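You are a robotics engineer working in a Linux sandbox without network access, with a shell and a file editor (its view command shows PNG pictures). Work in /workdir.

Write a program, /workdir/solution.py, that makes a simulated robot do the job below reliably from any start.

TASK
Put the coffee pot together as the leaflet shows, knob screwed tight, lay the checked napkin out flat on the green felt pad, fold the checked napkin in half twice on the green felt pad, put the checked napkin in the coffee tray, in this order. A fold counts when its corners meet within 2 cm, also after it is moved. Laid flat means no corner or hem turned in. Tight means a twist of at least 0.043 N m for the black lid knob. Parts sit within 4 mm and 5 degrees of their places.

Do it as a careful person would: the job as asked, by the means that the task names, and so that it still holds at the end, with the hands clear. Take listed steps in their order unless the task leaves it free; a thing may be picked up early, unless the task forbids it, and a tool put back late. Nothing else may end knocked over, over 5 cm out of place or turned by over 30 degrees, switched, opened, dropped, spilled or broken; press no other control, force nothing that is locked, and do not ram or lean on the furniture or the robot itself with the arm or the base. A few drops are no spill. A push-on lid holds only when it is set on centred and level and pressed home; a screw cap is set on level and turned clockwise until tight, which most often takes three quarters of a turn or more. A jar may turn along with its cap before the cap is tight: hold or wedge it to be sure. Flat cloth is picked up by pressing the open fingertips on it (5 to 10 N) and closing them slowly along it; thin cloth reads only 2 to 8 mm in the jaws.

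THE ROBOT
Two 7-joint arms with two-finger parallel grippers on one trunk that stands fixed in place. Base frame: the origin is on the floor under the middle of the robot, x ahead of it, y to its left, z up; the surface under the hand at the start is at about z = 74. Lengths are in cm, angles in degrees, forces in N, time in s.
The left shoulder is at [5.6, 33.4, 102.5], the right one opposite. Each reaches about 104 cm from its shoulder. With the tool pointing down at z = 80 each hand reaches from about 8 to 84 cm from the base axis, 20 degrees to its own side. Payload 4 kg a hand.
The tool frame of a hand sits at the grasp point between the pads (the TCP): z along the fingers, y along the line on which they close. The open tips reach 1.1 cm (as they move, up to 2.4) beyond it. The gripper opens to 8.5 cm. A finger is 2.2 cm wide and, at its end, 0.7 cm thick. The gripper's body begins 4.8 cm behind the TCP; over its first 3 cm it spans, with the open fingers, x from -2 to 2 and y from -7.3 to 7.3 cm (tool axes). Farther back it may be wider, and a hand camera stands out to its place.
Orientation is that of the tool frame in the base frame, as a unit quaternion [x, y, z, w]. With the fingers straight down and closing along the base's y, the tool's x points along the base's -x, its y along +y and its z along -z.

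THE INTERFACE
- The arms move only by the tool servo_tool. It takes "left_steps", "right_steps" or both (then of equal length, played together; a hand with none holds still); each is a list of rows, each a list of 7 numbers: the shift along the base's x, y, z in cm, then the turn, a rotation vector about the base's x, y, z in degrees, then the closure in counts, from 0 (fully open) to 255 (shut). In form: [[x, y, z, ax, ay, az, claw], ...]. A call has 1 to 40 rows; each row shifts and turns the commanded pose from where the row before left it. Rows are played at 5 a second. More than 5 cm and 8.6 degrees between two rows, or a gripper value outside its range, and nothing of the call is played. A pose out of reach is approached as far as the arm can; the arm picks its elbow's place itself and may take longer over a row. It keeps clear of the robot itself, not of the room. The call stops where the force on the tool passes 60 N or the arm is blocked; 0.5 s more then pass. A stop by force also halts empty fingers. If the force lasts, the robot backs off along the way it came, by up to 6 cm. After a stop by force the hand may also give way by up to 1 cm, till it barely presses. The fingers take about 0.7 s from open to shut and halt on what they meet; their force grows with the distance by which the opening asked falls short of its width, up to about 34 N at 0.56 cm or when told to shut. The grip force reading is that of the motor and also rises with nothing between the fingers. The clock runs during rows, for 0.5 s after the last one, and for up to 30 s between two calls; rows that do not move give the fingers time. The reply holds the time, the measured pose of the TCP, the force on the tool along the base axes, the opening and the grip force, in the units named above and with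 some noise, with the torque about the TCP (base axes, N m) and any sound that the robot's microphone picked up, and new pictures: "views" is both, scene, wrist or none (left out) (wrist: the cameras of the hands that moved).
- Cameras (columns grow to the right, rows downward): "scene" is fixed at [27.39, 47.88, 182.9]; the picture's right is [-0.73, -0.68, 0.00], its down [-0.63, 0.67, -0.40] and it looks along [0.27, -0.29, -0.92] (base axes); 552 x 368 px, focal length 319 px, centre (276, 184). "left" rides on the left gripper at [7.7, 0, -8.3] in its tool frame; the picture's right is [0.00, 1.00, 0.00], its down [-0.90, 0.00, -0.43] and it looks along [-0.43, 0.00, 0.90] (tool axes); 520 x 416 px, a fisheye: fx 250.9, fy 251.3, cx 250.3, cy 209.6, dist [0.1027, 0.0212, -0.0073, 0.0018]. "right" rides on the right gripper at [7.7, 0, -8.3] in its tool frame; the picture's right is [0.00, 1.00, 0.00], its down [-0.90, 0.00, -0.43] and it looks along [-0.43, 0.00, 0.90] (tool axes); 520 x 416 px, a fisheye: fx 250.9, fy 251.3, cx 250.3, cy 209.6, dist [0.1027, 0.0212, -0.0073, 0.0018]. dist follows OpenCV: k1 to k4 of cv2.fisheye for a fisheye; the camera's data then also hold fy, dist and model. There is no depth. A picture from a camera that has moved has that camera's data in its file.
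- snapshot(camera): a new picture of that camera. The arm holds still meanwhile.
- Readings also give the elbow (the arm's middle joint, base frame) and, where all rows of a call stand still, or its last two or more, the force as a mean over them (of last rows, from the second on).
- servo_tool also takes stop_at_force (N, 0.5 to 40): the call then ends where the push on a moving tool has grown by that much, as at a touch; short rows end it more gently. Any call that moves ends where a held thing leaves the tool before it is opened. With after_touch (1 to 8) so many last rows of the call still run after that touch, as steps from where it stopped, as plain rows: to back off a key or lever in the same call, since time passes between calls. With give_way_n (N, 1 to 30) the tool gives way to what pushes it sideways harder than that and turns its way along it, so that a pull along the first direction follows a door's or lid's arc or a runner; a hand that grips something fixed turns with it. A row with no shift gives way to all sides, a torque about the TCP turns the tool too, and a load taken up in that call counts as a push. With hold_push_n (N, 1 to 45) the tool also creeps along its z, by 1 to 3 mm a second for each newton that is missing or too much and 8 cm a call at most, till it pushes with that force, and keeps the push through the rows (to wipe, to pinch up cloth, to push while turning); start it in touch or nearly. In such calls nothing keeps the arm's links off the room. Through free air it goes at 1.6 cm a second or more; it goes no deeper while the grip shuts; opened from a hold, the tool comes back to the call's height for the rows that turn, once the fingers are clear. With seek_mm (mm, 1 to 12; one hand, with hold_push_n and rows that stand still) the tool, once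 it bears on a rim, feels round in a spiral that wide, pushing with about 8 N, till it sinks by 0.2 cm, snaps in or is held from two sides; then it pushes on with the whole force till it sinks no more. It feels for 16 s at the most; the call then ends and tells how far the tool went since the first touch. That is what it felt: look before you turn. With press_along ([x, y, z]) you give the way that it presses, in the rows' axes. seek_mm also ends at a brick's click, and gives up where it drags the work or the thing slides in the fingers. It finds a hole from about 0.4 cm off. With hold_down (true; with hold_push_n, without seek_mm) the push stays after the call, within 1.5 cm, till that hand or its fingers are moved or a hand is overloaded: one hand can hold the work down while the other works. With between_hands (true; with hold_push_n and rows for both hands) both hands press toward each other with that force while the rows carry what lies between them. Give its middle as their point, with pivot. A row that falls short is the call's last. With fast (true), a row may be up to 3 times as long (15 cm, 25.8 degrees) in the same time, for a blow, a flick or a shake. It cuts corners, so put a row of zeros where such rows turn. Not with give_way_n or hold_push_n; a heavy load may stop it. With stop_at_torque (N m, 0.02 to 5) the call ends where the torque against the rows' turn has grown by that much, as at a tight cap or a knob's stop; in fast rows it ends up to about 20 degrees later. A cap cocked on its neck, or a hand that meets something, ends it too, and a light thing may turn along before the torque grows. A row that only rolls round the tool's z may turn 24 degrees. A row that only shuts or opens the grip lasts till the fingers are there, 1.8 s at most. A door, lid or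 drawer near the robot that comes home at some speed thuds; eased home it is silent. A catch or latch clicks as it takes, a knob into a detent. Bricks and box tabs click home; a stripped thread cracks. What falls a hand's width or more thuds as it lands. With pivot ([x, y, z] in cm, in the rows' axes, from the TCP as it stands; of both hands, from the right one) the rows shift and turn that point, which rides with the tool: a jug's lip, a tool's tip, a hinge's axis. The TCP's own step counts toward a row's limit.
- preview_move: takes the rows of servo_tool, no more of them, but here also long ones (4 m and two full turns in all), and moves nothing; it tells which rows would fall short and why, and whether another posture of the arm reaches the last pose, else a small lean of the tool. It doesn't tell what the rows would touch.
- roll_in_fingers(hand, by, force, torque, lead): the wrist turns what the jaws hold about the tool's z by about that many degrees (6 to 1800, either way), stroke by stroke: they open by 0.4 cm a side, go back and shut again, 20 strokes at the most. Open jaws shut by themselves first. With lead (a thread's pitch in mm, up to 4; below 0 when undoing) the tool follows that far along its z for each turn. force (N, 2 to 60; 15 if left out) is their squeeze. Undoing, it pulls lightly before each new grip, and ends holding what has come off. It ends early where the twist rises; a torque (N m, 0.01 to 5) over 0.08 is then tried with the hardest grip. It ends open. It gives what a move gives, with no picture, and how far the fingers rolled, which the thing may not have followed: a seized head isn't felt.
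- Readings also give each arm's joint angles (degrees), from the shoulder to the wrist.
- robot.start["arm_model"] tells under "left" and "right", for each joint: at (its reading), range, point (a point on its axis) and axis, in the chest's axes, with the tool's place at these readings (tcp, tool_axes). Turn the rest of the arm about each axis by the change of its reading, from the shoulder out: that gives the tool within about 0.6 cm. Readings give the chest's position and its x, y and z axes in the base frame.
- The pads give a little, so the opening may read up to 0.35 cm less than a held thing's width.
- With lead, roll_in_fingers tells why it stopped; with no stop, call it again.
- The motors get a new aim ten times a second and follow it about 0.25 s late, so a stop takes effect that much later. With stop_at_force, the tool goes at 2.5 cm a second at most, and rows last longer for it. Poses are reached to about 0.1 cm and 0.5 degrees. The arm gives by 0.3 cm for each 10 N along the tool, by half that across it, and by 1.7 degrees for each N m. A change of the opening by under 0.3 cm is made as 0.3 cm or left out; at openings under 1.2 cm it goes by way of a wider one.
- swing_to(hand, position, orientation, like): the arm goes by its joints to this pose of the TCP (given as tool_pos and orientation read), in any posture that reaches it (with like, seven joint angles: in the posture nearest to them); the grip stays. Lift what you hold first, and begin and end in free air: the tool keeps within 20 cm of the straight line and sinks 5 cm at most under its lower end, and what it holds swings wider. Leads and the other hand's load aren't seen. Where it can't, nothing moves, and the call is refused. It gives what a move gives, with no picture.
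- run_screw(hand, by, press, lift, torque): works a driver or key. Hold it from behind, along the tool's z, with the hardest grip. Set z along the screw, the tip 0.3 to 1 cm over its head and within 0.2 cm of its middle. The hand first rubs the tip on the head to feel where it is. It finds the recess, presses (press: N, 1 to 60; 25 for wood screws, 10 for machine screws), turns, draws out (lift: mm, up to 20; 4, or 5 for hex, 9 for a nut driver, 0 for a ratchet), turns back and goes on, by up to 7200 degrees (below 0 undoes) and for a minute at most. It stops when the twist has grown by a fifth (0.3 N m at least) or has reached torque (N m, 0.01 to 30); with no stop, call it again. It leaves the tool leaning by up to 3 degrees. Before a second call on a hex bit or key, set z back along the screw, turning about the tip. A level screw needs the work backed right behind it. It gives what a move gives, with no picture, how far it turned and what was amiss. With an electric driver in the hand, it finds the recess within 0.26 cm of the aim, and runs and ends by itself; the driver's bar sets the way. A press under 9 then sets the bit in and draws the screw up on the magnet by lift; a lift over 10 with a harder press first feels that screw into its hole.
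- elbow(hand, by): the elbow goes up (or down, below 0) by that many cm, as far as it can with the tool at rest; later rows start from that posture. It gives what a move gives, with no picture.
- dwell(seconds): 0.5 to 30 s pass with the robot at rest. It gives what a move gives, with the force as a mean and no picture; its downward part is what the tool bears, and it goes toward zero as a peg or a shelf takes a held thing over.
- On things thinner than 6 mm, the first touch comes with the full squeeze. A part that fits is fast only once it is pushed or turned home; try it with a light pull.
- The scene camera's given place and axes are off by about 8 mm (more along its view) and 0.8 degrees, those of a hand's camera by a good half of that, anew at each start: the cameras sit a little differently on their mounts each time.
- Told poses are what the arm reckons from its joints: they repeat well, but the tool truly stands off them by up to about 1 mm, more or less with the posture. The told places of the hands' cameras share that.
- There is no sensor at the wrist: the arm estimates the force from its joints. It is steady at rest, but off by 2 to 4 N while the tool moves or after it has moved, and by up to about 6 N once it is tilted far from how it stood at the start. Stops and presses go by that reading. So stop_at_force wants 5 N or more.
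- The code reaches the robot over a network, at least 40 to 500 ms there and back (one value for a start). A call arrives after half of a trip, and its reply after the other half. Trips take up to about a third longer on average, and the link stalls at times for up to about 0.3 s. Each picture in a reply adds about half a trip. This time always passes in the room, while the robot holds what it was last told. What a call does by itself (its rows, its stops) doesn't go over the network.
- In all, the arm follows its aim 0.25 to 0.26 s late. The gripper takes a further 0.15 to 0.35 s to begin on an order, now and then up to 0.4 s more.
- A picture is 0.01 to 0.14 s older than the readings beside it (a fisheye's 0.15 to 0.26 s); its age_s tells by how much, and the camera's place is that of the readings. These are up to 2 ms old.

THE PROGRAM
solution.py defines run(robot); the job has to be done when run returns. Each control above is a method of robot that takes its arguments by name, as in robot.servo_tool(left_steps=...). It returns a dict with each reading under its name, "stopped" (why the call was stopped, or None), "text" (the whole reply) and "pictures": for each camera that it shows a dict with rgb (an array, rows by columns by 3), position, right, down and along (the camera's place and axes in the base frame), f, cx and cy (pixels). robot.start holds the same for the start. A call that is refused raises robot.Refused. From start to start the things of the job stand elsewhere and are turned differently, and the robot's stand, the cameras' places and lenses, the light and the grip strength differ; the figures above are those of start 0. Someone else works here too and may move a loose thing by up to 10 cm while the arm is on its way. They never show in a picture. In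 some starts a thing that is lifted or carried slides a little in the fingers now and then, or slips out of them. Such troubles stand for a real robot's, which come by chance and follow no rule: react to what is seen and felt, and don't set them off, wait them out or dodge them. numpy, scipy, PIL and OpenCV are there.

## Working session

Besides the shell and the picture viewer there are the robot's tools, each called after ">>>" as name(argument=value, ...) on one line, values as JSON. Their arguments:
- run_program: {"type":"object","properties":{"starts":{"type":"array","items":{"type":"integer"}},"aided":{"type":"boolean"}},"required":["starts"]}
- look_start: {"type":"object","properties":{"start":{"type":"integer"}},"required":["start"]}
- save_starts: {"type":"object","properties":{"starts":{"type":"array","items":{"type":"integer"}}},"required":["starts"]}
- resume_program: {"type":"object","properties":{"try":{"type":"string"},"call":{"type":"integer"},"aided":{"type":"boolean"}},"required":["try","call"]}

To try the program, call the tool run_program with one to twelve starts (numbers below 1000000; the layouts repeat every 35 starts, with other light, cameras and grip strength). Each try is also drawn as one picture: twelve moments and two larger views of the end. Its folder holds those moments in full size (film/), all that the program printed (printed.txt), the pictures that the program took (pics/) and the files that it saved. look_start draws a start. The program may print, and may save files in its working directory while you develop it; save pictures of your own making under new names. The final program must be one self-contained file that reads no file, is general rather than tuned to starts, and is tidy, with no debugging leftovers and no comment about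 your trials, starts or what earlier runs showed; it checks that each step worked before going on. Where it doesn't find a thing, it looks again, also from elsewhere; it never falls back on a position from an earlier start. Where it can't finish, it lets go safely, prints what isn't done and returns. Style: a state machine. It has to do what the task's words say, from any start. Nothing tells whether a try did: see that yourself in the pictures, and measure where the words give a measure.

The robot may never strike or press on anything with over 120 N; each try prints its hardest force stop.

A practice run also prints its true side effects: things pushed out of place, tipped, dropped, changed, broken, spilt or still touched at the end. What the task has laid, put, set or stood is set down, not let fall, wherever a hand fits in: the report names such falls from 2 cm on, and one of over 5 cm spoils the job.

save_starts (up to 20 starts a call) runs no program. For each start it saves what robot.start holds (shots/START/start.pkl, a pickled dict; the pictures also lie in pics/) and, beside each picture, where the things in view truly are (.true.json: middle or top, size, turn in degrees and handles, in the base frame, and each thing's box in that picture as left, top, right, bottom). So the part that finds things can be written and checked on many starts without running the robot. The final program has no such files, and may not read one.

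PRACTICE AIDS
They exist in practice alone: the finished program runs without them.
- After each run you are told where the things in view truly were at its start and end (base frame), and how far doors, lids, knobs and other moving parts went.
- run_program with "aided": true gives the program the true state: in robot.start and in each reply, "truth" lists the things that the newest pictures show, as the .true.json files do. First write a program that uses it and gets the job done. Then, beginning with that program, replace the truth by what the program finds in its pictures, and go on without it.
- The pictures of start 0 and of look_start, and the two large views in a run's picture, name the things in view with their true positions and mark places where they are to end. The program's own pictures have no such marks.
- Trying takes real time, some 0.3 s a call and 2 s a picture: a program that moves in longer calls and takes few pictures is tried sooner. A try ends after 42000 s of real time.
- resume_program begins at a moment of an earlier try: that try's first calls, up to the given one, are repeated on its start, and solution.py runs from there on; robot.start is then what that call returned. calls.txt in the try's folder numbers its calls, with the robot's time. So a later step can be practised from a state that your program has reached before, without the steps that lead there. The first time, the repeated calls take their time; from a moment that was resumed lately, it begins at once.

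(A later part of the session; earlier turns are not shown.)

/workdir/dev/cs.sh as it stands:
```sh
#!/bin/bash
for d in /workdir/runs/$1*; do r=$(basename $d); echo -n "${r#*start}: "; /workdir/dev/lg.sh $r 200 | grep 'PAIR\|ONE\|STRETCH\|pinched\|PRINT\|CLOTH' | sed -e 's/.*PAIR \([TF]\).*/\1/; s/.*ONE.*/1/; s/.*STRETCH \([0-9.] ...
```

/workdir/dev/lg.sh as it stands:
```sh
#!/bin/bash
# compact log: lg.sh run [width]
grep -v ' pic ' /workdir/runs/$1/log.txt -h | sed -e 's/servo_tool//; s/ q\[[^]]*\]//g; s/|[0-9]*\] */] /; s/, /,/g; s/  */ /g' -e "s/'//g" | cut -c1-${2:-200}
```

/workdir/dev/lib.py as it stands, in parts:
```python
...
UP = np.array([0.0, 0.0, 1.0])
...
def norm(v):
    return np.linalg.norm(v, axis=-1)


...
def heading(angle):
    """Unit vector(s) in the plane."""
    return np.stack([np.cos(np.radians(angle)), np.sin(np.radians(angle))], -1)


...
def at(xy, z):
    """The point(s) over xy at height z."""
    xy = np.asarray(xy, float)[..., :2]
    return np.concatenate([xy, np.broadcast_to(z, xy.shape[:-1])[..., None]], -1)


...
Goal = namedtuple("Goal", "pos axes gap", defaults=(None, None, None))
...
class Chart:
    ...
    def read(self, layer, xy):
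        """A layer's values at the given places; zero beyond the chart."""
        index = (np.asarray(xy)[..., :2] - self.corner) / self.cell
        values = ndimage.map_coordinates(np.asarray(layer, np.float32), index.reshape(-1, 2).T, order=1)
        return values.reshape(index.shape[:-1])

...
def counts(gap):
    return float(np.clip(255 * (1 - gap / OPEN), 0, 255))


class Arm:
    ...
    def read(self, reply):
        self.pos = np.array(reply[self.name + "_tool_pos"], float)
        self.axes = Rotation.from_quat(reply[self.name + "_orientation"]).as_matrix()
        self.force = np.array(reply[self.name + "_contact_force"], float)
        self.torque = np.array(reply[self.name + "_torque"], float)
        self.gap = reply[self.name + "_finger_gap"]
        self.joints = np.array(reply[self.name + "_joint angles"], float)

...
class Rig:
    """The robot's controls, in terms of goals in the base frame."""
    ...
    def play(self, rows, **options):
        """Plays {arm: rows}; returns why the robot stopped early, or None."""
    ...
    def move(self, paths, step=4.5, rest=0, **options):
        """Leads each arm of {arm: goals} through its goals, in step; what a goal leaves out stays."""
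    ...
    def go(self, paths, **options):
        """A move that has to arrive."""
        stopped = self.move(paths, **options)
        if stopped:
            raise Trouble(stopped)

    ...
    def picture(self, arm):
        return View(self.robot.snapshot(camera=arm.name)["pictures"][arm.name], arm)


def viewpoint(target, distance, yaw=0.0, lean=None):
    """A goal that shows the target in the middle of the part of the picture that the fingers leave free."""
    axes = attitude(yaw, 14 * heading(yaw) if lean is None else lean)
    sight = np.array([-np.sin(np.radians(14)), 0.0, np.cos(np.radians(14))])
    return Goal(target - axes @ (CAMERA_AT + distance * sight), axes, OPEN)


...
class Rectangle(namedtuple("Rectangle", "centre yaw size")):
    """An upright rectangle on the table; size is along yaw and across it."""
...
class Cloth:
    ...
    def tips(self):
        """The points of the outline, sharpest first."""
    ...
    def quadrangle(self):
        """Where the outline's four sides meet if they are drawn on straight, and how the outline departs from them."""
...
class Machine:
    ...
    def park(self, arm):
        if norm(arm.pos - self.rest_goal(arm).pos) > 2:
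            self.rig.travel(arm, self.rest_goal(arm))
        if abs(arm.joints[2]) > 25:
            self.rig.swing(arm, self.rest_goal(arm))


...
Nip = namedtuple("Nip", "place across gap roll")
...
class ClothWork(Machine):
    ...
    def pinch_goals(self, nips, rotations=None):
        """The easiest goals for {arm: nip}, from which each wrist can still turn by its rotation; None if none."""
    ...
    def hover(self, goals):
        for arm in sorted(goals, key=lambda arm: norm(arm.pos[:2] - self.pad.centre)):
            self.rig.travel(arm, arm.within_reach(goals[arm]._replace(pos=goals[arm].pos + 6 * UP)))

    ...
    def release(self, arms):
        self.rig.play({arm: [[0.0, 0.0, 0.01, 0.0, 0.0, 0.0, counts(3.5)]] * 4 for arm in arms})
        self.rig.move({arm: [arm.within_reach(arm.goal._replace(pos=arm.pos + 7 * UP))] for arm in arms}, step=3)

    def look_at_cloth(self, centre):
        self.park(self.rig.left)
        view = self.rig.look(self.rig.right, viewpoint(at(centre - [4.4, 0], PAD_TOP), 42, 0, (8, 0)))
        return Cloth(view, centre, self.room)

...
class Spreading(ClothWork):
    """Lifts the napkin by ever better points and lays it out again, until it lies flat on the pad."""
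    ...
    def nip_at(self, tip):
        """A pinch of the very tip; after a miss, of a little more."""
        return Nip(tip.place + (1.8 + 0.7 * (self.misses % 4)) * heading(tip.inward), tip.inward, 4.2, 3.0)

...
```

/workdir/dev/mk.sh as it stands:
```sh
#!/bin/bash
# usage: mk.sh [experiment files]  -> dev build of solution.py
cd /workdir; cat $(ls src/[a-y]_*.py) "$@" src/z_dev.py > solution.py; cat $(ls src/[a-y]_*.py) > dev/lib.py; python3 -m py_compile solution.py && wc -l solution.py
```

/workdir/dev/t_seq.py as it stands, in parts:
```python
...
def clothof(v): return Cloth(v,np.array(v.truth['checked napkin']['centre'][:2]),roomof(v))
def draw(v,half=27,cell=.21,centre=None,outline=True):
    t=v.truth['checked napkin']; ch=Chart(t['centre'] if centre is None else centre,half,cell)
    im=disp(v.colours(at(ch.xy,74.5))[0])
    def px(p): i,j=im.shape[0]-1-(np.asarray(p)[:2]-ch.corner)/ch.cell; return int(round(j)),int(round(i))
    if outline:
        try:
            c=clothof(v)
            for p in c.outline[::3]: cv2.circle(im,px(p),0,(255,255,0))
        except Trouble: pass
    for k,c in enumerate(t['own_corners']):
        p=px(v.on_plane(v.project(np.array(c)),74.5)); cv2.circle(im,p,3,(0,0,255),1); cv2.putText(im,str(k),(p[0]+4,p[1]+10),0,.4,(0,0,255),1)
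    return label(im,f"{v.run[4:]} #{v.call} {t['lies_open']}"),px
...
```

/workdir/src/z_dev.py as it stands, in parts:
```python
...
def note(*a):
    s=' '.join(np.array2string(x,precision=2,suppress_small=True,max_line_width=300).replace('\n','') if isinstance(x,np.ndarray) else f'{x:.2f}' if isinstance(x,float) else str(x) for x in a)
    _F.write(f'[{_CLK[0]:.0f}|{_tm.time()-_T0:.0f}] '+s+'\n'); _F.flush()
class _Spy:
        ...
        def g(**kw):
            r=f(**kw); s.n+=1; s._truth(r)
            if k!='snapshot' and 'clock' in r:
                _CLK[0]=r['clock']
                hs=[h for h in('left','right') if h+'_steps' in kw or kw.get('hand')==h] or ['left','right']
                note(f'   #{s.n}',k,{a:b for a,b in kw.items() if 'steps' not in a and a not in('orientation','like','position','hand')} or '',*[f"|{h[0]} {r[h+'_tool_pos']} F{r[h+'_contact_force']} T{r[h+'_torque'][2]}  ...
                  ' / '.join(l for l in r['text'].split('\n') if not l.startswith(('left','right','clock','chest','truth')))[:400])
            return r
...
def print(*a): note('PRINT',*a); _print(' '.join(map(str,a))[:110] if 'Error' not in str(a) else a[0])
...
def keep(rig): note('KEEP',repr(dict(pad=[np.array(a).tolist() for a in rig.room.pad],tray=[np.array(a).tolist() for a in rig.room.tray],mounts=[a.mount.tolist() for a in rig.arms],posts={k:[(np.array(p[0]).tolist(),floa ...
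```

>>> run_program(starts=[0,3,4,5,7,13,16,17], aided=true)

```text
start 0: the program ran to its end; ended at 416 s after 149 calls; force stops 0; side effects: none; picture: runs/024_start0/film.png
truly, at the start (base frame, cm): blue enamel pot middle [68.5, 41.0, 80.0], turned 4.0 degrees; filter chamber middle [67.9, 66.3, 78.0], turned -10.0 degrees; coffee tamper middle [57.4, 54.8, 76.7], turned -101.0 degrees; water sieve middle [46.2, 59.4, 74.9], turned 87.0 degrees; enamel lid middle [40.1, 39.5, 75.5], turned -43.0 degrees; black lid knob middle [46.9, 68.3, 75.1], turned 116.0 degrees; checked napkin middle [49.2, -12.9, 75.8], its own corners [[43.3, -4.1, 74.1], [40.6, -12.7, 74.6], [50.3, -15.0, 79.6], [51.6, -5.1, 74.1]], 20% lying open; green felt pad top [58.0, 15.3, 74.4], turned -90.0 degrees; coffee tray top [84.9, -15.4, 74.5], turned -112.0 degrees
truly, at the end (base frame, cm): blue enamel pot middle [68.5, 41.0, 80.0], turned 4.0 degrees; filter chamber middle [67.9, 66.3, 78.0], turned -10.0 degrees; coffee tamper middle [57.4, 54.8, 76.7], turned -101.0 degrees; water sieve middle [46.2, 59.4, 74.9], turned 87.0 degrees; enamel lid middle [40.7, 40.9, 75.5], turned -42.0 degrees; black lid knob middle [46.9, 68.3, 75.1], turned 116.0 degrees; checked napkin middle [57.3, 13.7, 74.6], its own corners [[42.6, 29.2, 75.3], [68.1, 22.5, 74.5], [72.2, -2.6, 74.6], [42.9, 0.2, 74.5]], 95% lying open; green felt pad top [58.0, 15.3, 74.4], turned -90.0 degrees; coffee tray top [84.9, -15.4, 74.5], turned -112.0 degrees
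lay_by_two: the fingers have missed the cloth
spread False

start 3: the program ran to its end; ended at 424 s after 158 calls; force stops 0; side effects: none; picture: runs/024_start3/film.png
truly, at the start (base frame, cm): blue enamel pot middle [65.5, 25.6, 80.0], turned 5.0 degrees; filter chamber middle [74.2, 49.6, 78.0], turned -169.0 degrees; coffee tamper middle [51.0, 38.2, 76.7], turned -113.0 degrees; water sieve middle [55.7, 50.9, 74.9], turned -74.0 degrees; enamel lid middle [47.4, 23.9, 75.5], turned 102.0 degrees; black lid knob middle [43.2, 39.4, 75.1], turned 148.0 degrees; checked napkin middle [47.8, -29.4, 75.9], its own corners [[45.2, -19.9, 74.1], [38.5, -26.3, 74.2], [52.6, -30.5, 77.5], [50.9, -24.6, 74.7]], 19% lying open; green felt pad top [58.0, 0.3, 74.4], turned -90.0 degrees; coffee tray top [77.7, -37.0, 74.5], turned -113.0 degrees; coffee tray middle [77.7, -37.0, 75.5], turned -113.0 degrees
truly, at the end (base frame, cm): blue enamel pot middle [65.5, 25.6, 80.0], turned 5.0 degrees; filter chamber middle [74.2, 49.6, 78.0], turned -169.0 degrees; coffee tamper middle [51.0, 38.2, 76.7], turned -113.0 degrees; water sieve middle [55.7, 50.9, 74.9], turned -74.0 degrees; enamel lid middle [47.4, 23.9, 75.5], turned 102.0 degrees; black lid knob middle [43.2, 39.4, 75.1], turned 148.0 degrees; checked napkin middle [54.4, -7.5, 74.5], its own corners [[41.6, 8.7, 74.5], [41.4, -16.6, 74.5], [67.1, -24.7, 74.1], [71.3, 5.2, 74.5]], 94% lying open; green felt pad top [58.0, 0.3, 74.4], turned -90.0 degrees; coffee tray top [77.7, -37.0, 74.5], turned -113.0 degrees
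lay_by_two: stopped in row 2 (right hand): the held thing left the tool; the commanded pose is now the measure
lay_by_two: stopped in row 2 (right hand): the held thing left the tool; the commanded pose is now the measure
lay_by_two: the fingers have missed the cloth
lay_by_two: the fingers have missed the cloth
lay_by_two: the fingers have missed the cloth
lay_by_two: the fingers have missed the cloth
lay_by_two: the fingers have missed the cloth
spread False

start 4: the program ran to its end; ended at 426 s after 150 calls; force stops 0; side effects: none; picture: runs/024_start4/film.png
truly, at the start (base frame, cm): blue enamel pot middle [62.9, 25.7, 80.0], turned 3.0 degrees; filter chamber middle [74.4, 39.5, 78.0], turned -179.0 degrees; coffee tamper middle [64.3, 53.5, 76.7], turned -34.0 degrees; water sieve middle [44.0, 41.1, 74.9], turned 82.0 degrees; enamel lid middle [44.2, 28.9, 75.5], turned -4.0 degrees; black lid knob middle [60.3, 38.9, 75.1], turned -51.0 degrees; checked napkin middle [48.8, -38.3, 75.7], its own corners [[39.8, -28.1, 77.2], [38.9, -34.6, 75.0], [57.0, -41.7, 74.1], [51.0, -33.8, 74.7]], 25% lying open; green felt pad top [58.0, 0.3, 74.4], turned -90.0 degrees; coffee tray top [80.2, -31.1, 74.5], turned -54.0 degrees
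truly, at the end (base frame, cm): blue enamel pot middle [62.9, 25.7, 80.0], turned 3.0 degrees; filter chamber middle [74.4, 39.5, 78.0], turned -179.0 degrees; coffee tamper middle [64.3, 53.5, 76.7], turned -34.0 degrees; water sieve middle [44.0, 41.1, 74.9], turned 82.0 degrees; enamel lid middle [44.2, 28.9, 75.5], turned -4.0 degrees; black lid knob middle [60.3, 38.9, 75.1], turned -51.0 degrees; checked napkin middle [62.8, -7.4, 74.9], its own corners [[46.0, 3.7, 74.7], [72.5, 4.8, 75.3], [76.3, -19.0, 77.9], [50.6, -15.6, 74.5]], 75% lying open; green felt pad top [58.0, 0.3, 74.4], turned -90.0 degrees; coffee tray top [80.2, -31.1, 74.5], turned -54.0 degrees
lay_by_two: the move fell short
lay_by_two: the fingers have missed the cloth
lay_by_two: the fingers have missed the cloth
lay_by_two: the fingers have missed the cloth
spread False

start 5: the program ran to its end; ended at 413 s after 143 calls; force stops 0; side effects: none; picture: runs/024_start5/film.png
truly, at the start (base frame, cm): blue enamel pot middle [67.5, 29.8, 80.0], turned 24.0 degrees; filter chamber middle [75.0, 46.5, 78.0], turned 94.0 degrees; coffee tamper middle [61.5, 45.4, 76.7], turned 124.0 degrees; water sieve middle [51.8, 60.1, 74.9], turned -166.0 degrees; enamel lid middle [47.2, 35.0, 75.5], turned -18.0 degrees; black lid knob middle [51.9, 47.5, 75.1], turned -37.0 degrees; checked napkin middle [56.9, -21.4, 75.5], its own corners [[49.5, -11.1, 74.5], [47.5, -18.6, 75.4], [66.1, -27.6, 74.1], [58.1, -14.6, 75.8]], 24% lying open; green felt pad top [63.0, 5.3, 74.4], turned -90.0 degrees; coffee tray top [89.7, -28.6, 74.5], turned -68.0 degrees
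truly, at the end (base frame, cm): blue enamel pot middle [67.5, 29.8, 80.0], turned 24.0 degrees; filter chamber middle [75.0, 46.5, 78.0], turned 94.0 degrees; coffee tamper middle [61.5, 45.4, 76.7], turned 124.0 degrees; water sieve middle [51.8, 60.1, 74.9], turned -166.0 degrees; enamel lid middle [47.2, 35.0, 75.5], turned -18.0 degrees; black lid knob middle [51.9, 47.5, 75.1], turned -37.0 degrees; checked napkin middle [58.7, 8.5, 74.6], its own corners [[43.3, -6.3, 75.0], [73.3, -6.2, 75.2], [72.8, 22.2, 77.3], [44.1, 23.4, 74.5]], 97% lying open; green felt pad top [63.0, 5.3, 74.4], turned -90.0 degrees; coffee tray top [89.7, -28.6, 74.5], turned -68.0 degrees
lay_by_two: the fingers have missed the cloth
spread False

start 7: the program ran to its end; ended at 412 s after 160 calls; force stops 0; side effects: none; picture: runs/024_start7/film.png
truly, at the start (base frame, cm): blue enamel pot middle [68.4, 40.0, 80.0], turned -3.0 degrees; filter chamber middle [67.9, 52.7, 78.0], turned -81.0 degrees; coffee tamper middle [50.1, 54.6, 76.7], turned 36.0 degrees; water sieve middle [50.0, 67.5, 74.9], turned 104.0 degrees; enamel lid middle [46.3, 39.4, 75.5], turned -94.0 degrees; black lid knob middle [62.7, 63.2, 75.1], turned 28.0 degrees; checked napkin middle [48.9, -18.4, 76.1], its own corners [[41.9, -8.6, 74.1], [40.3, -19.7, 74.1], [50.7, -18.5, 80.0], [50.6, -11.0, 74.1]], 20% lying open; green felt pad top [58.0, 15.3, 74.4], turned -90.0 degrees; coffee tray top [75.4, -18.1, 74.5], turned -87.0 degrees
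truly, at the end (base frame, cm): blue enamel pot middle [68.4, 40.0, 80.0], turned -3.0 degrees; filter chamber middle [67.9, 52.7, 78.0], turned -81.0 degrees; coffee tamper middle [50.1, 54.6, 76.7], turned 36.0 degrees; water sieve middle [50.0, 67.5, 74.9], turned 104.0 degrees; enamel lid middle [53.2, 44.9, 75.5], turned -93.0 degrees; black lid knob middle [62.7, 63.2, 75.1], turned 28.0 degrees; checked napkin middle [56.7, 14.1, 74.6], its own corners [[42.5, 30.1, 75.6], [70.0, 26.9, 76.9], [71.7, -2.2, 74.5], [42.3, 0.6, 75.3]], 94% lying open; green felt pad top [58.0, 15.3, 74.4], turned -90.0 degrees; coffee tray top [75.4, -18.1, 74.5], turned -87.0 degrees; coffee tray middle [75.4, -18.1, 75.5], turned -87.0 degrees
lay_by_one: stopped in row 2 (right hand): the held thing left the tool; the commanded pose is now the measure
lay_by_two: the fingers have missed the cloth
spread False

start 13: the program ran to its end; ended at 443 s after 148 calls; force stops 0; side effects: none; picture: runs/024_start13/film.png
truly, at the start (base frame, cm): blue enamel pot middle [63.7, 44.4, 80.0], turned -17.0 degrees; filter chamber middle [73.7, 63.9, 78.0], turned 22.0 degrees; coffee tamper middle [54.6, 68.2, 76.7], turned -154.0 degrees; water sieve middle [44.7, 54.9, 74.9], turned -95.0 degrees; enamel lid middle [43.6, 42.0, 75.5], turned 95.0 degrees; black lid knob middle [55.3, 58.0, 75.1], turned 154.0 degrees; checked napkin middle [51.6, -18.9, 75.7], its own corners [[46.5, -10.7, 74.1], [41.6, -17.0, 75.5], [56.3, -21.3, 74.1], [54.8, -14.6, 74.1]], 24% lying open; green felt pad top [58.0, 15.3, 74.4], turned -90.0 degrees; coffee tray top [74.3, -21.2, 74.5], turned -93.0 degrees
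truly, at the end (base frame, cm): blue enamel pot middle [63.7, 44.4, 80.0], turned -17.0 degrees; filter chamber middle [73.7, 63.9, 78.0], turned 22.0 degrees; coffee tamper middle [54.6, 68.2, 76.7], turned -154.0 degrees; water sieve middle [44.7, 54.9, 74.9], turned -95.0 degrees; enamel lid middle [43.6, 42.0, 75.5], turned 95.0 degrees; black lid knob middle [55.3, 58.0, 75.1], turned 154.0 degrees; checked napkin middle [58.3, 13.6, 74.5], its own corners [[42.8, -2.4, 74.5], [42.9, 28.9, 75.3], [73.7, 29.4, 75.8], [72.9, -1.1, 74.5]], 99% lying open; green felt pad top [58.0, 15.3, 74.4], turned -90.0 degrees; coffee tray top [74.3, -21.2, 74.5], turned -93.0 degrees; leaflet middle [97.0, 27.0, 87.3], turned -83.0 degrees; coffee tray middle [74.3, -21.2, 75.5], turned -93.0 degrees
lay_by_two: the move fell short
lay_by_two: the move fell short
lay_by_two: the move fell short
lay_by_two: the move fell short
lay_by_two: the move fell short
spread False

start 16: the program ran to its end; ended at 398 s after 134 calls; force stops 0; side effects: none; picture: runs/024_start16/film.png
truly, at the start (base frame, cm): blue enamel pot middle [60.8, 32.5, 80.0], turned 100.0 degrees; filter chamber middle [67.7, 55.5, 78.0], turned -172.0 degrees; coffee tamper middle [54.2, 58.2, 76.7], turned 33.0 degrees; water sieve middle [46.1, 42.8, 74.9], turned -103.0 degrees; enamel lid middle [42.9, 29.1, 75.5], turned 75.0 degrees; black lid knob middle [40.4, 58.2, 75.1], turned 112.0 degrees; checked napkin middle [51.0, -24.2, 75.6], its own corners [[43.1, -16.3, 74.1], [40.8, -23.6, 75.4], [60.7, -28.3, 74.1], [53.3, -19.2, 75.9]], 26% lying open; green felt pad top [58.0, 5.3, 74.4], turned -90.0 degrees; coffee tray top [84.9, -28.4, 74.5], turned -95.0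 degrees
truly, at the end (base frame, cm): blue enamel pot middle [60.8, 32.5, 80.0], turned 100.0 degrees; filter chamber middle [67.7, 55.5, 78.0], turned -172.0 degrees; coffee tamper middle [54.2, 58.2, 76.7], turned 33.0 degrees; water sieve middle [46.1, 42.8, 74.9], turned -103.0 degrees; enamel lid middle [42.2, 29.8, 75.5], turned 71.0 degrees; black lid knob middle [40.4, 58.2, 75.1], turned 112.0 degrees; checked napkin middle [59.6, 5.6, 74.5], its own corners [[44.0, 21.7, 74.7], [74.2, 20.1, 76.2], [74.5, -9.7, 74.5], [45.0, -9.6, 74.5]], 96% lying open; green felt pad top [58.0, 5.3, 74.4], turned -90.0 degrees; coffee tray top [84.9, -28.4, 74.5], turned -95.0 degrees; leaflet middle [92.1, 26.7, 87.3], turned -79.0 degrees; coffee tray middle [84.9, -28.4, 75.5], turned -95.0 degrees
lay_by_two: the fingers have missed the cloth
lay_by_two: the fingers have missed the cloth
spread False

start 17: the program ran to its end; ended at 378 s after 126 calls; force stops 0; side effects: none; picture: runs/024_start17/film.png
truly, at the start (base frame, cm): blue enamel pot middle [65.5, 29.9, 80.1], turned -178.0 degrees; filter chamber middle [50.5, 47.7, 78.0], turned 176.0 degrees; coffee tamper middle [72.4, 46.0, 76.7], turned -47.0 degrees; water sieve middle [70.3, 60.0, 74.9], turned 90.0 degrees; enamel lid middle [44.5, 30.9, 75.5], turned 14.0 degrees; black lid knob middle [61.5, 39.9, 75.1], turned -170.0 degrees; checked napkin middle [50.1, -22.1, 75.9], its own corners [[45.6, -11.6, 74.5], [42.9, -19.5, 75.1], [47.4, -23.9, 78.1], [55.0, -15.7, 74.1]], 21% lying open; green felt pad top [58.0, 5.3, 74.4], turned -90.0 degrees; coffee tray top [74.8, -31.8, 74.5], turned -84.0 degrees
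truly, at the end (base frame, cm): blue enamel pot middle [65.5, 29.9, 80.1], turned -178.0 degrees; filter chamber middle [50.5, 47.7, 78.0], turned 176.0 degrees; coffee tamper middle [72.4, 46.0, 76.7], turned -47.0 degrees; water sieve middle [70.3, 60.0, 74.9], turned 90.0 degrees; enamel lid middle [44.5, 30.9, 75.5], turned 14.0 degrees; black lid knob middle [61.5, 39.9, 75.1], turned -170.0 degrees; checked napkin middle [61.8, 8.7, 74.5], its own corners [[45.9, 23.7, 75.6], [76.0, 24.3, 74.5], [77.6, -6.2, 74.4], [47.0, -6.7, 75.4]], 97% lying open; green felt pad top [58.0, 5.3, 74.4], turned -90.0 degrees; coffee tray top [74.8, -31.8, 74.5], turned -84.0 degrees
spread False
```

```bash
cd /workdir; sed -i "s/'PAIR\\\\|ONE/'STATE iron\\\\|STATE squ\\\\|PAIR\\\\|ONE/; s#s/.\*ONE.\*/1/;#s/.*ONE.*/1/; s/.*STATE \\\\(....\\\\).*/\\\\1/;#; s/cut -c1-16/cut -c1-11/" dev/cs.sh; dev/cs.sh 024; sed -i 's/def draw(v,half=27,cell=.21/def draw(v,half=25,cell=.255/' dev/t_seq.py; python3 dev/t_seq.py 2 10 024
```

```text
0: |0.20 1 [0.93] |0.41 F [0.87,0.28] w28.83 |0.41 F [0.0,0.19] ! fingers h |0.42 1 [0.19] |0.42 F [0.19,0.15] w32.36 |0.66 F [0.15,0.19] w21.52 |0.90 T [0.15,0.15] w28.65 |0.93 T [0.15,0.19] w27.03 |0.92 T [0.15,0.19] w26.16 [416] PRINT 
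13: |0.24 1 [0.59] |0.38 F [0.19,0.19] w25.32 |0.69 F [0.19,0.11] w23.33 |0.78 T ! move fell |0.78 T ! move fell |0.78 T ! move fell |0.78 T ! move fell |0.78 T ! move fell |0.78 F [0.19,0.16] w21.57 |0.75 T [0.16,0.16] w30.46 [443] PRINT 
16: |0.26 1 [0.23] |0.32 F [0.21,0.21] w38.96 |0.44 F [0.21,0.17] w27.11 |0.92 squa |0.90 T [0.21,0.0] ! fingers h |0.95 iron |0.96 iron |0.96 T [0.17,0.0] ! fingers h |0.96 iron |0.96 iron [398] PRINT 
17: |0.21 1 [0.25] |0.20 1 [0.17] |0.31 F [0.17,0.2] w36.41 |0.47 F [0.2,0.2] w28.07 |0.78 T [0.17,0.17] w29.16 |0.96 iron |0.96 T [0.2,0.17] w28.46 |0.96 iron [378] PRINT 
3: |0.19 1 [0.24] |0.54 F [0.24,0.27] w18.71 |0.71 F [0.15,0.2] w28.39 |0.93 T ! held thin |0.95 T ! held thin |0.94 T [0.0,0.2] ! fingers h |0.95 T [0.0,0.0] ! fingers h |0.94 T [0.15,0.0] ! fingers h |0.96 T [0.0,0.2] ! fingers h |0.95 F [0.0,0.2] ! fingers h [424] PRINT 
4: |0.25 1 [0.24] |0.32 F [0.15,0.24] w40.17 |0.48 F [0.24,0.15] w26.17 |0.53 F [0.2,0.15] w29.85 |0.92 T [0.15,0.15] w28.62 |0.93 T [0.15,0.15] ! move fell |0.70 T [0.24,0.0] ! fingers h |0.73 T [0.2,0.0] ! fingers h |0.75 F [0.2,0.0] ! fingers h [426] PRINT 
5: |0.24 1 [0.2] |0.40 T [0.16,0.2] w28.02 |0.41 F [0.16,0.24] w27.97 |0.43 1 [0.16] |0.37 F [0.16,0.24] w27.33 |0.51 F [0.0,0.0] ! fingers h |0.50 F [0.2,0.2] w26.36 |0.58 T [0.16,0.16] w26.55 |0.93 iron [413] PRINT 
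7: |0.20 1 ! held thin |0.21 1 [0.24] |0.28 1 [0.2] |0.31 F [0.24,0.24] w27.41 |0.46 F [0.2,0.28] w15.63 |0.64 F [0.16,0.2] w19.56 |0.85 T [0.0,0.2] ! fingers h |0.89 T [0.16,0.2] w27.11 |0.92 T [0.16,0.2] w27.85 |0.92 T [0.16,0.2] w27.92 [412] PRINT 
```

View /workdir/dev/o.png

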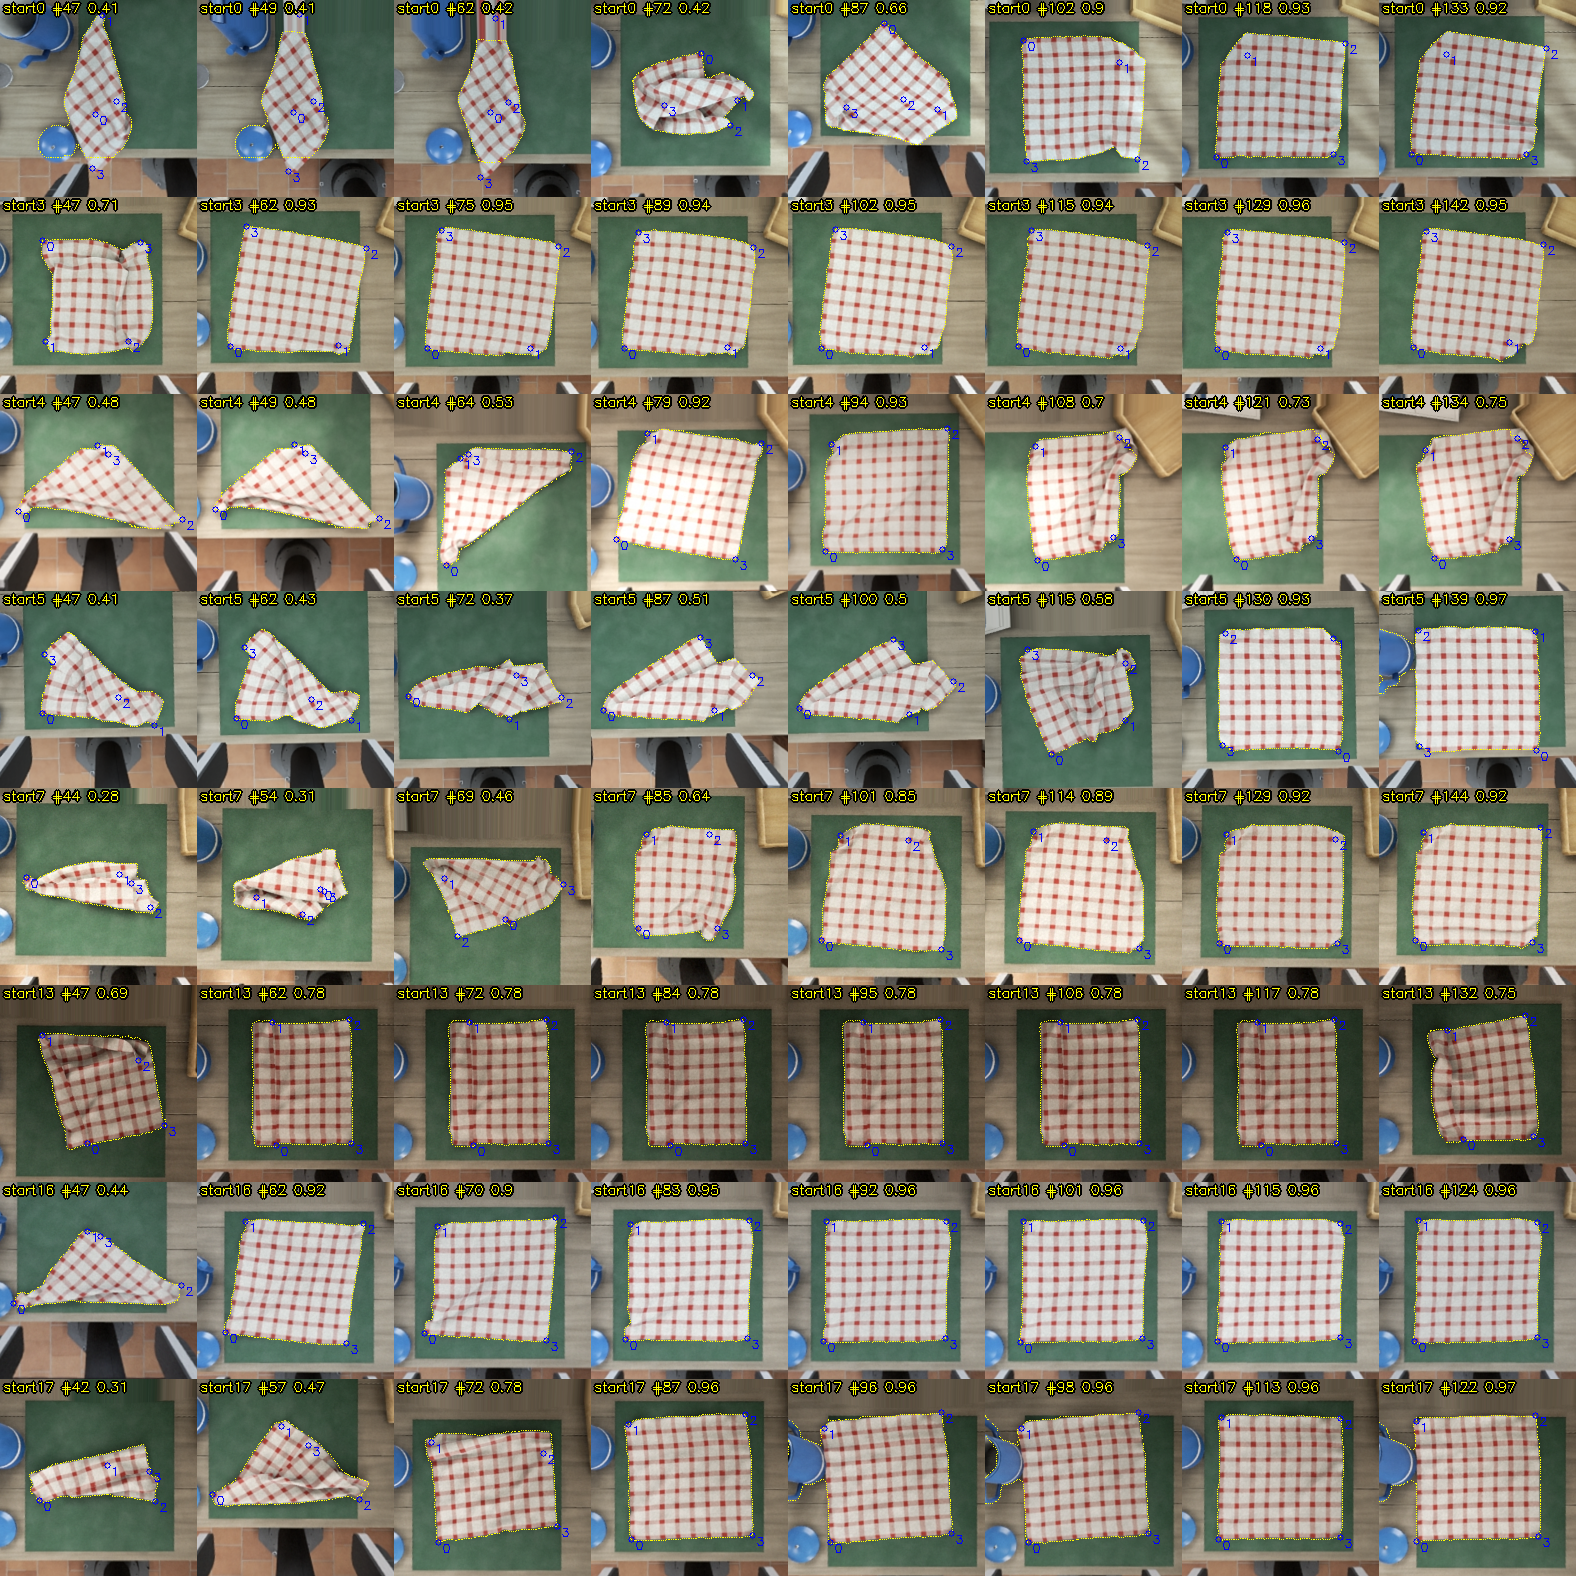

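```bash
cd /workdir; cat > dev/t_pinch.py <<'E'
import re,sys,glob,numpy as np
for f in sorted(sum([glob.glob(f'/workdir/runs/{p}*/log.txt') for p in sys.argv[1:]],[])):
    L=open(f).read().split('\n'); out=[]
    for i,l in enumerate(L):
        if "'hold_push_n': 7" in l or "'hold_push_n': 9" in l:
            P=[{m[0]:(eval(m[1]),eval(m[2]),float(m[3])) for m in re.findall(r'\|([lr]) (\[.*?\]) F(\[.*?\]) T\S+ g(\S+)',x)} for x in L[i-1:i+2]]
            for h in P[1]:
                if h in P[0] and h in P[2] and P[2][h][2]<.015: out.append(f"{h} z{P[0][h][0][2]:.2f}>{P[1][h][0][2]:.2f} F{P[0][h][1][2]:.0f}>{P[1][h][1][2]:.0f}>{P[2][h][1][2]:.0f} g{P[1][h][2]}")
                elif h in P[0] and h in P[2] and f.endswith('t3/log.txt'): out.append(f"OK{h} z{P[0][h][0][2]:.2f}>{P[1][h][0][2]:.2f} F{P[0][h][1][2]:.0f}>{P[1][h][1][2]:.0f}>{P[2][h][1][2]:.0f}")
    print(f.split('/')[-2],' | '.join(out))
E
python3 dev/t_pinch.py 024; dev/lg.sh 024_start3 260 | grep PAIR | sed 's/Tip(place=array//g; s/\([0-9]\.[0-9]\)[0-9]*/\1/g' | tail -8
```

```text
024_start0 l z78.38>78.86 F46>7>-1 g0.0
024_start13 
024_start16 r z76.72>76.89 F3>8>2 g0.0 | r z76.83>76.89 F4>7>1 g0.0
024_start17 
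024_start3 OKr z76.56>76.77 F5>8>-1 | OKl z76.94>77.06 F1>8>-2 | OKr z76.77>76.97 F4>7>-3 | OKl z76.76>76.86 F1>6>-0 | OKr z76.76>76.92 F2>6>-2 | OKl z76.73>76.85 F4>7>-0 | r z76.62>76.90 F5>7>-1 g0.8 | l z76.83>76.85 F3>7>-1 g0.0 | r z76.68>76.93 F6>7>-2 g0.0 | l z76.87>76.92 F3>7>-2 g0.0 | OKr z76.88>76.97 F6>9>-1 | l z76.84>76.97 F3>-0>-1 g2.07 | r z76.74>76.84 F6>-2>-2 g2.75 | OKl z76.97>77.03 F2>7>-2 | r z76.76>76.67 F4>7>-1 g0.0 | l z76.83>76.87 F2>8>-1 g0.0 | OKr z76.83>76.99 F3>8>-1 | l z76.86>76.90 F3>5>-2 g0.0 | OKr z76.80>76.91 F2>7>-1
024_start4 r z76.82>76.87 F4>6>0 g0.0 | r z76.86>76.91 F4>7>-0 g0.0 | r z77.01>77.04 F1>8>1 g0.0
024_start5 l z76.87>77.01 F2>8>-2 g0.0 | r z76.45>76.56 F3>6>-1 g0.0
024_start7 r z76.42>76.51 F7>7>3 g0.0 | l z76.76>76.89 F-1>8>-1 g0.0
[134] PAIR False ([70.5,11.4]),inward=-134.9,likeness=0.3,stripes=0) ([42.3, 9.6]),inward=-44.7,likeness=0.4,stripes=1)
[178] PAIR True ([ 68.1,-20.1]),inward=125.1,likeness=0.8,stripes=0) ([73.3,10.2]),inward=-143.6,likeness=0.8,stripes=1)
[218] PAIR True ([ 69.1,-19.9]),inward=122.7,likeness=0.8,stripes=0) ([72.7,10.9]),inward=-128.6,likeness=0.8,stripes=1)
[252] PAIR True ([43.9,12.7]),inward=-48.9,likeness=0.8,stripes=2) ([ 44.2,-18.0]),inward=53.9,likeness=0.6,stripes=0)
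[284] PAIR True ([73.1, 8.4]),inward=-141.5,likeness=0.8,stripes=1) ([ 68.5,-21.2]),inward=123.5,likeness=0.7,stripes=0)
[315] PAIR True ([73.3 , 7.8]),inward=-141.9,likeness=0.8,stripes=1) ([ 69.1 ,-21.5]),inward=129.9,likeness=0.7,stripes=0)
[349] PAIR True ([43.2,10.2]),inward=-44.6,likeness=0.8,stripes=2) ([ 41.9,-17.3]),inward=30.3,likeness=0.5,stripes=0)
[386] PAIR False ([43.0, 9.8]),inward=-50.6,likeness=0.8,stripes=2) ([ 39.4,-12.9]),inward=9.1,likeness=0.4,stripes=1)
```

```bash
cd /workdir; cat > dev/res.sh <<'E'
#!/bin/bash
# res.sh RUN file... : dev build for resume_program from RUN
r=$1; shift
{ echo; echo -n "KEPT="; grep -h KEEP /workdir/runs/$r/log.txt | tail -1 | sed 's/.*KEEP //'; cat <<'P'
def restored(robot):
    rig=Rig(robot); K=KEPT
    rig.room.pad,rig.room.tray=(Rectangle(np.array(K[k][0]),K[k][1],np.array(K[k][2])) for k in('pad','tray'))
    for a,m in zip(rig.arms,K['mounts']): a.mount=np.array(m)
    rig.room.posts={k:[(np.array(p[0]),p[1],p[2]) for p in v] for k,v in K['posts'].items()}
    keep(rig); return rig
def NAP(): t=TRUTH['checked napkin']; return np.array(t['own_corners'])
P
} > /tmp/kept.py; /workdir/dev/mk.sh /tmp/kept.py "$@"
E
chmod +x dev/res.sh; cat > dev/x1.py <<'E'
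def run(robot):
    rig=restored(robot); M=Spreading(rig); L,R=rig.arms
    c=M.look_at_cloth(rig.room.pad.centre); q=c.quadrangle(); tips=c.tips()
    t=min(tips,key=lambda t:norm(t.place-NAP()[0,:2])); note(t,NAP()[0])
    def trial(arm,nip,n,push,pics=False):
        G=M.pinch_goals({arm:nip}); g=G[arm]; M.hover(G)
        if pics: rig.go({R:[viewpoint(at(nip.place,75),17,60,50*heading(55))]},rest=1)
        rig.move({arm:[g._replace(pos=g.pos+UP),g]})
        rows=[[0.,0.,-.001*bool(k),0.,0.,0.,counts(g.gap*(1-k/n))] for k in range(n+1)]
        if pics:
            for part in (rows[:1],rows[1:3],rows[3:5],rows[5:]): rig.play({arm:part},hold_push_n=push); rig.picture(R)
        else: rig.play({arm:rows},hold_push_n=push)
        gap=arm.gap; rig.move({arm:[Goal(g.pos+1*UP)]}); note('TRIAL',nip.gap,n,push,round(nip.across-q.yaw),'->',gap,arm.gap)
        M.release([arm])
    trial(L,M.nip_at(t),6,7,True); M.park(L)
    V=[(g,n,p,a) for g in(3.2,4.2,5.5) for n,p in((6,7),(16,7),(6,11)) for a in(0,45)]
    P=[(x,y) for x in(-10,-5,0,5,10) for y in(-9,-3,3,9)]
    for (g,n,p,a),o in zip(V,P[::2]+P[1::2]):
        trial(R,Nip(q.centre+np.array(o)@heading(np.array([q.yaw,q.yaw+90])),q.yaw+90+a,g,0),n,p)
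    M.look_at_cloth(rig.room.pad.centre)
E
dev/res.sh 024_start3 dev/x1.py
```

```text
1564 solution.py
```

>>> resume_program(try="024_start3", call=62, aided=true)

```text
start 3: the program ran to its end; ended at 206 s after 17 calls; force stops 0; side effects: none; picture: runs/025_start3/film.png
truly, at the start (base frame, cm): blue enamel pot middle [65.5, 25.6, 80.0], turned 5.0 degrees; filter chamber middle [74.2, 49.6, 78.0], turned -169.0 degrees; coffee tamper middle [51.0, 38.2, 76.7], turned -113.0 degrees; water sieve middle [55.7, 50.9, 74.9], turned -74.0 degrees; enamel lid middle [47.4, 23.9, 75.5], turned 102.0 degrees; black lid knob middle [43.2, 39.4, 75.1], turned 148.0 degrees; checked napkin middle [47.8, -29.4, 75.9], its own corners [[45.2, -19.9, 74.1], [38.5, -26.3, 74.2], [52.6, -30.5, 77.5], [50.9, -24.6, 74.7]], 19% lying open; green felt pad top [58.0, 0.3, 74.4], turned -90.0 degrees; coffee tray top [77.7, -37.0, 74.5], turned -113.0 degrees; coffee tray middle [77.7, -37.0, 75.5], turned -113.0 degrees
truly, at the end (base frame, cm): blue enamel pot middle [65.5, 25.6, 80.0], turned 5.0 degrees; filter chamber middle [74.2, 49.6, 78.0], turned -169.0 degrees; coffee tamper middle [51.0, 38.2, 76.7], turned -113.0 degrees; water sieve middle [55.7, 50.9, 74.9], turned -74.0 degrees; enamel lid middle [47.4, 23.9, 75.5], turned 102.0 degrees; black lid knob middle [43.2, 39.4, 75.1], turned 148.0 degrees; checked napkin middle [55.1, -1.5, 74.6], its own corners [[42.3, 14.2, 74.5], [42.6, -13.0, 74.5], [67.5, -19.7, 74.4], [72.4, 11.3, 74.5]], 93% lying open; green felt pad top [58.0, 0.3, 74.4], turned -90.0 degrees; coffee tray top [77.7, -37.0, 74.5], turned -113.0 degrees
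                                    ~~~~~~~^^^
  File "solution.py", line 1284, in hover
    self.rig.travel(a
```

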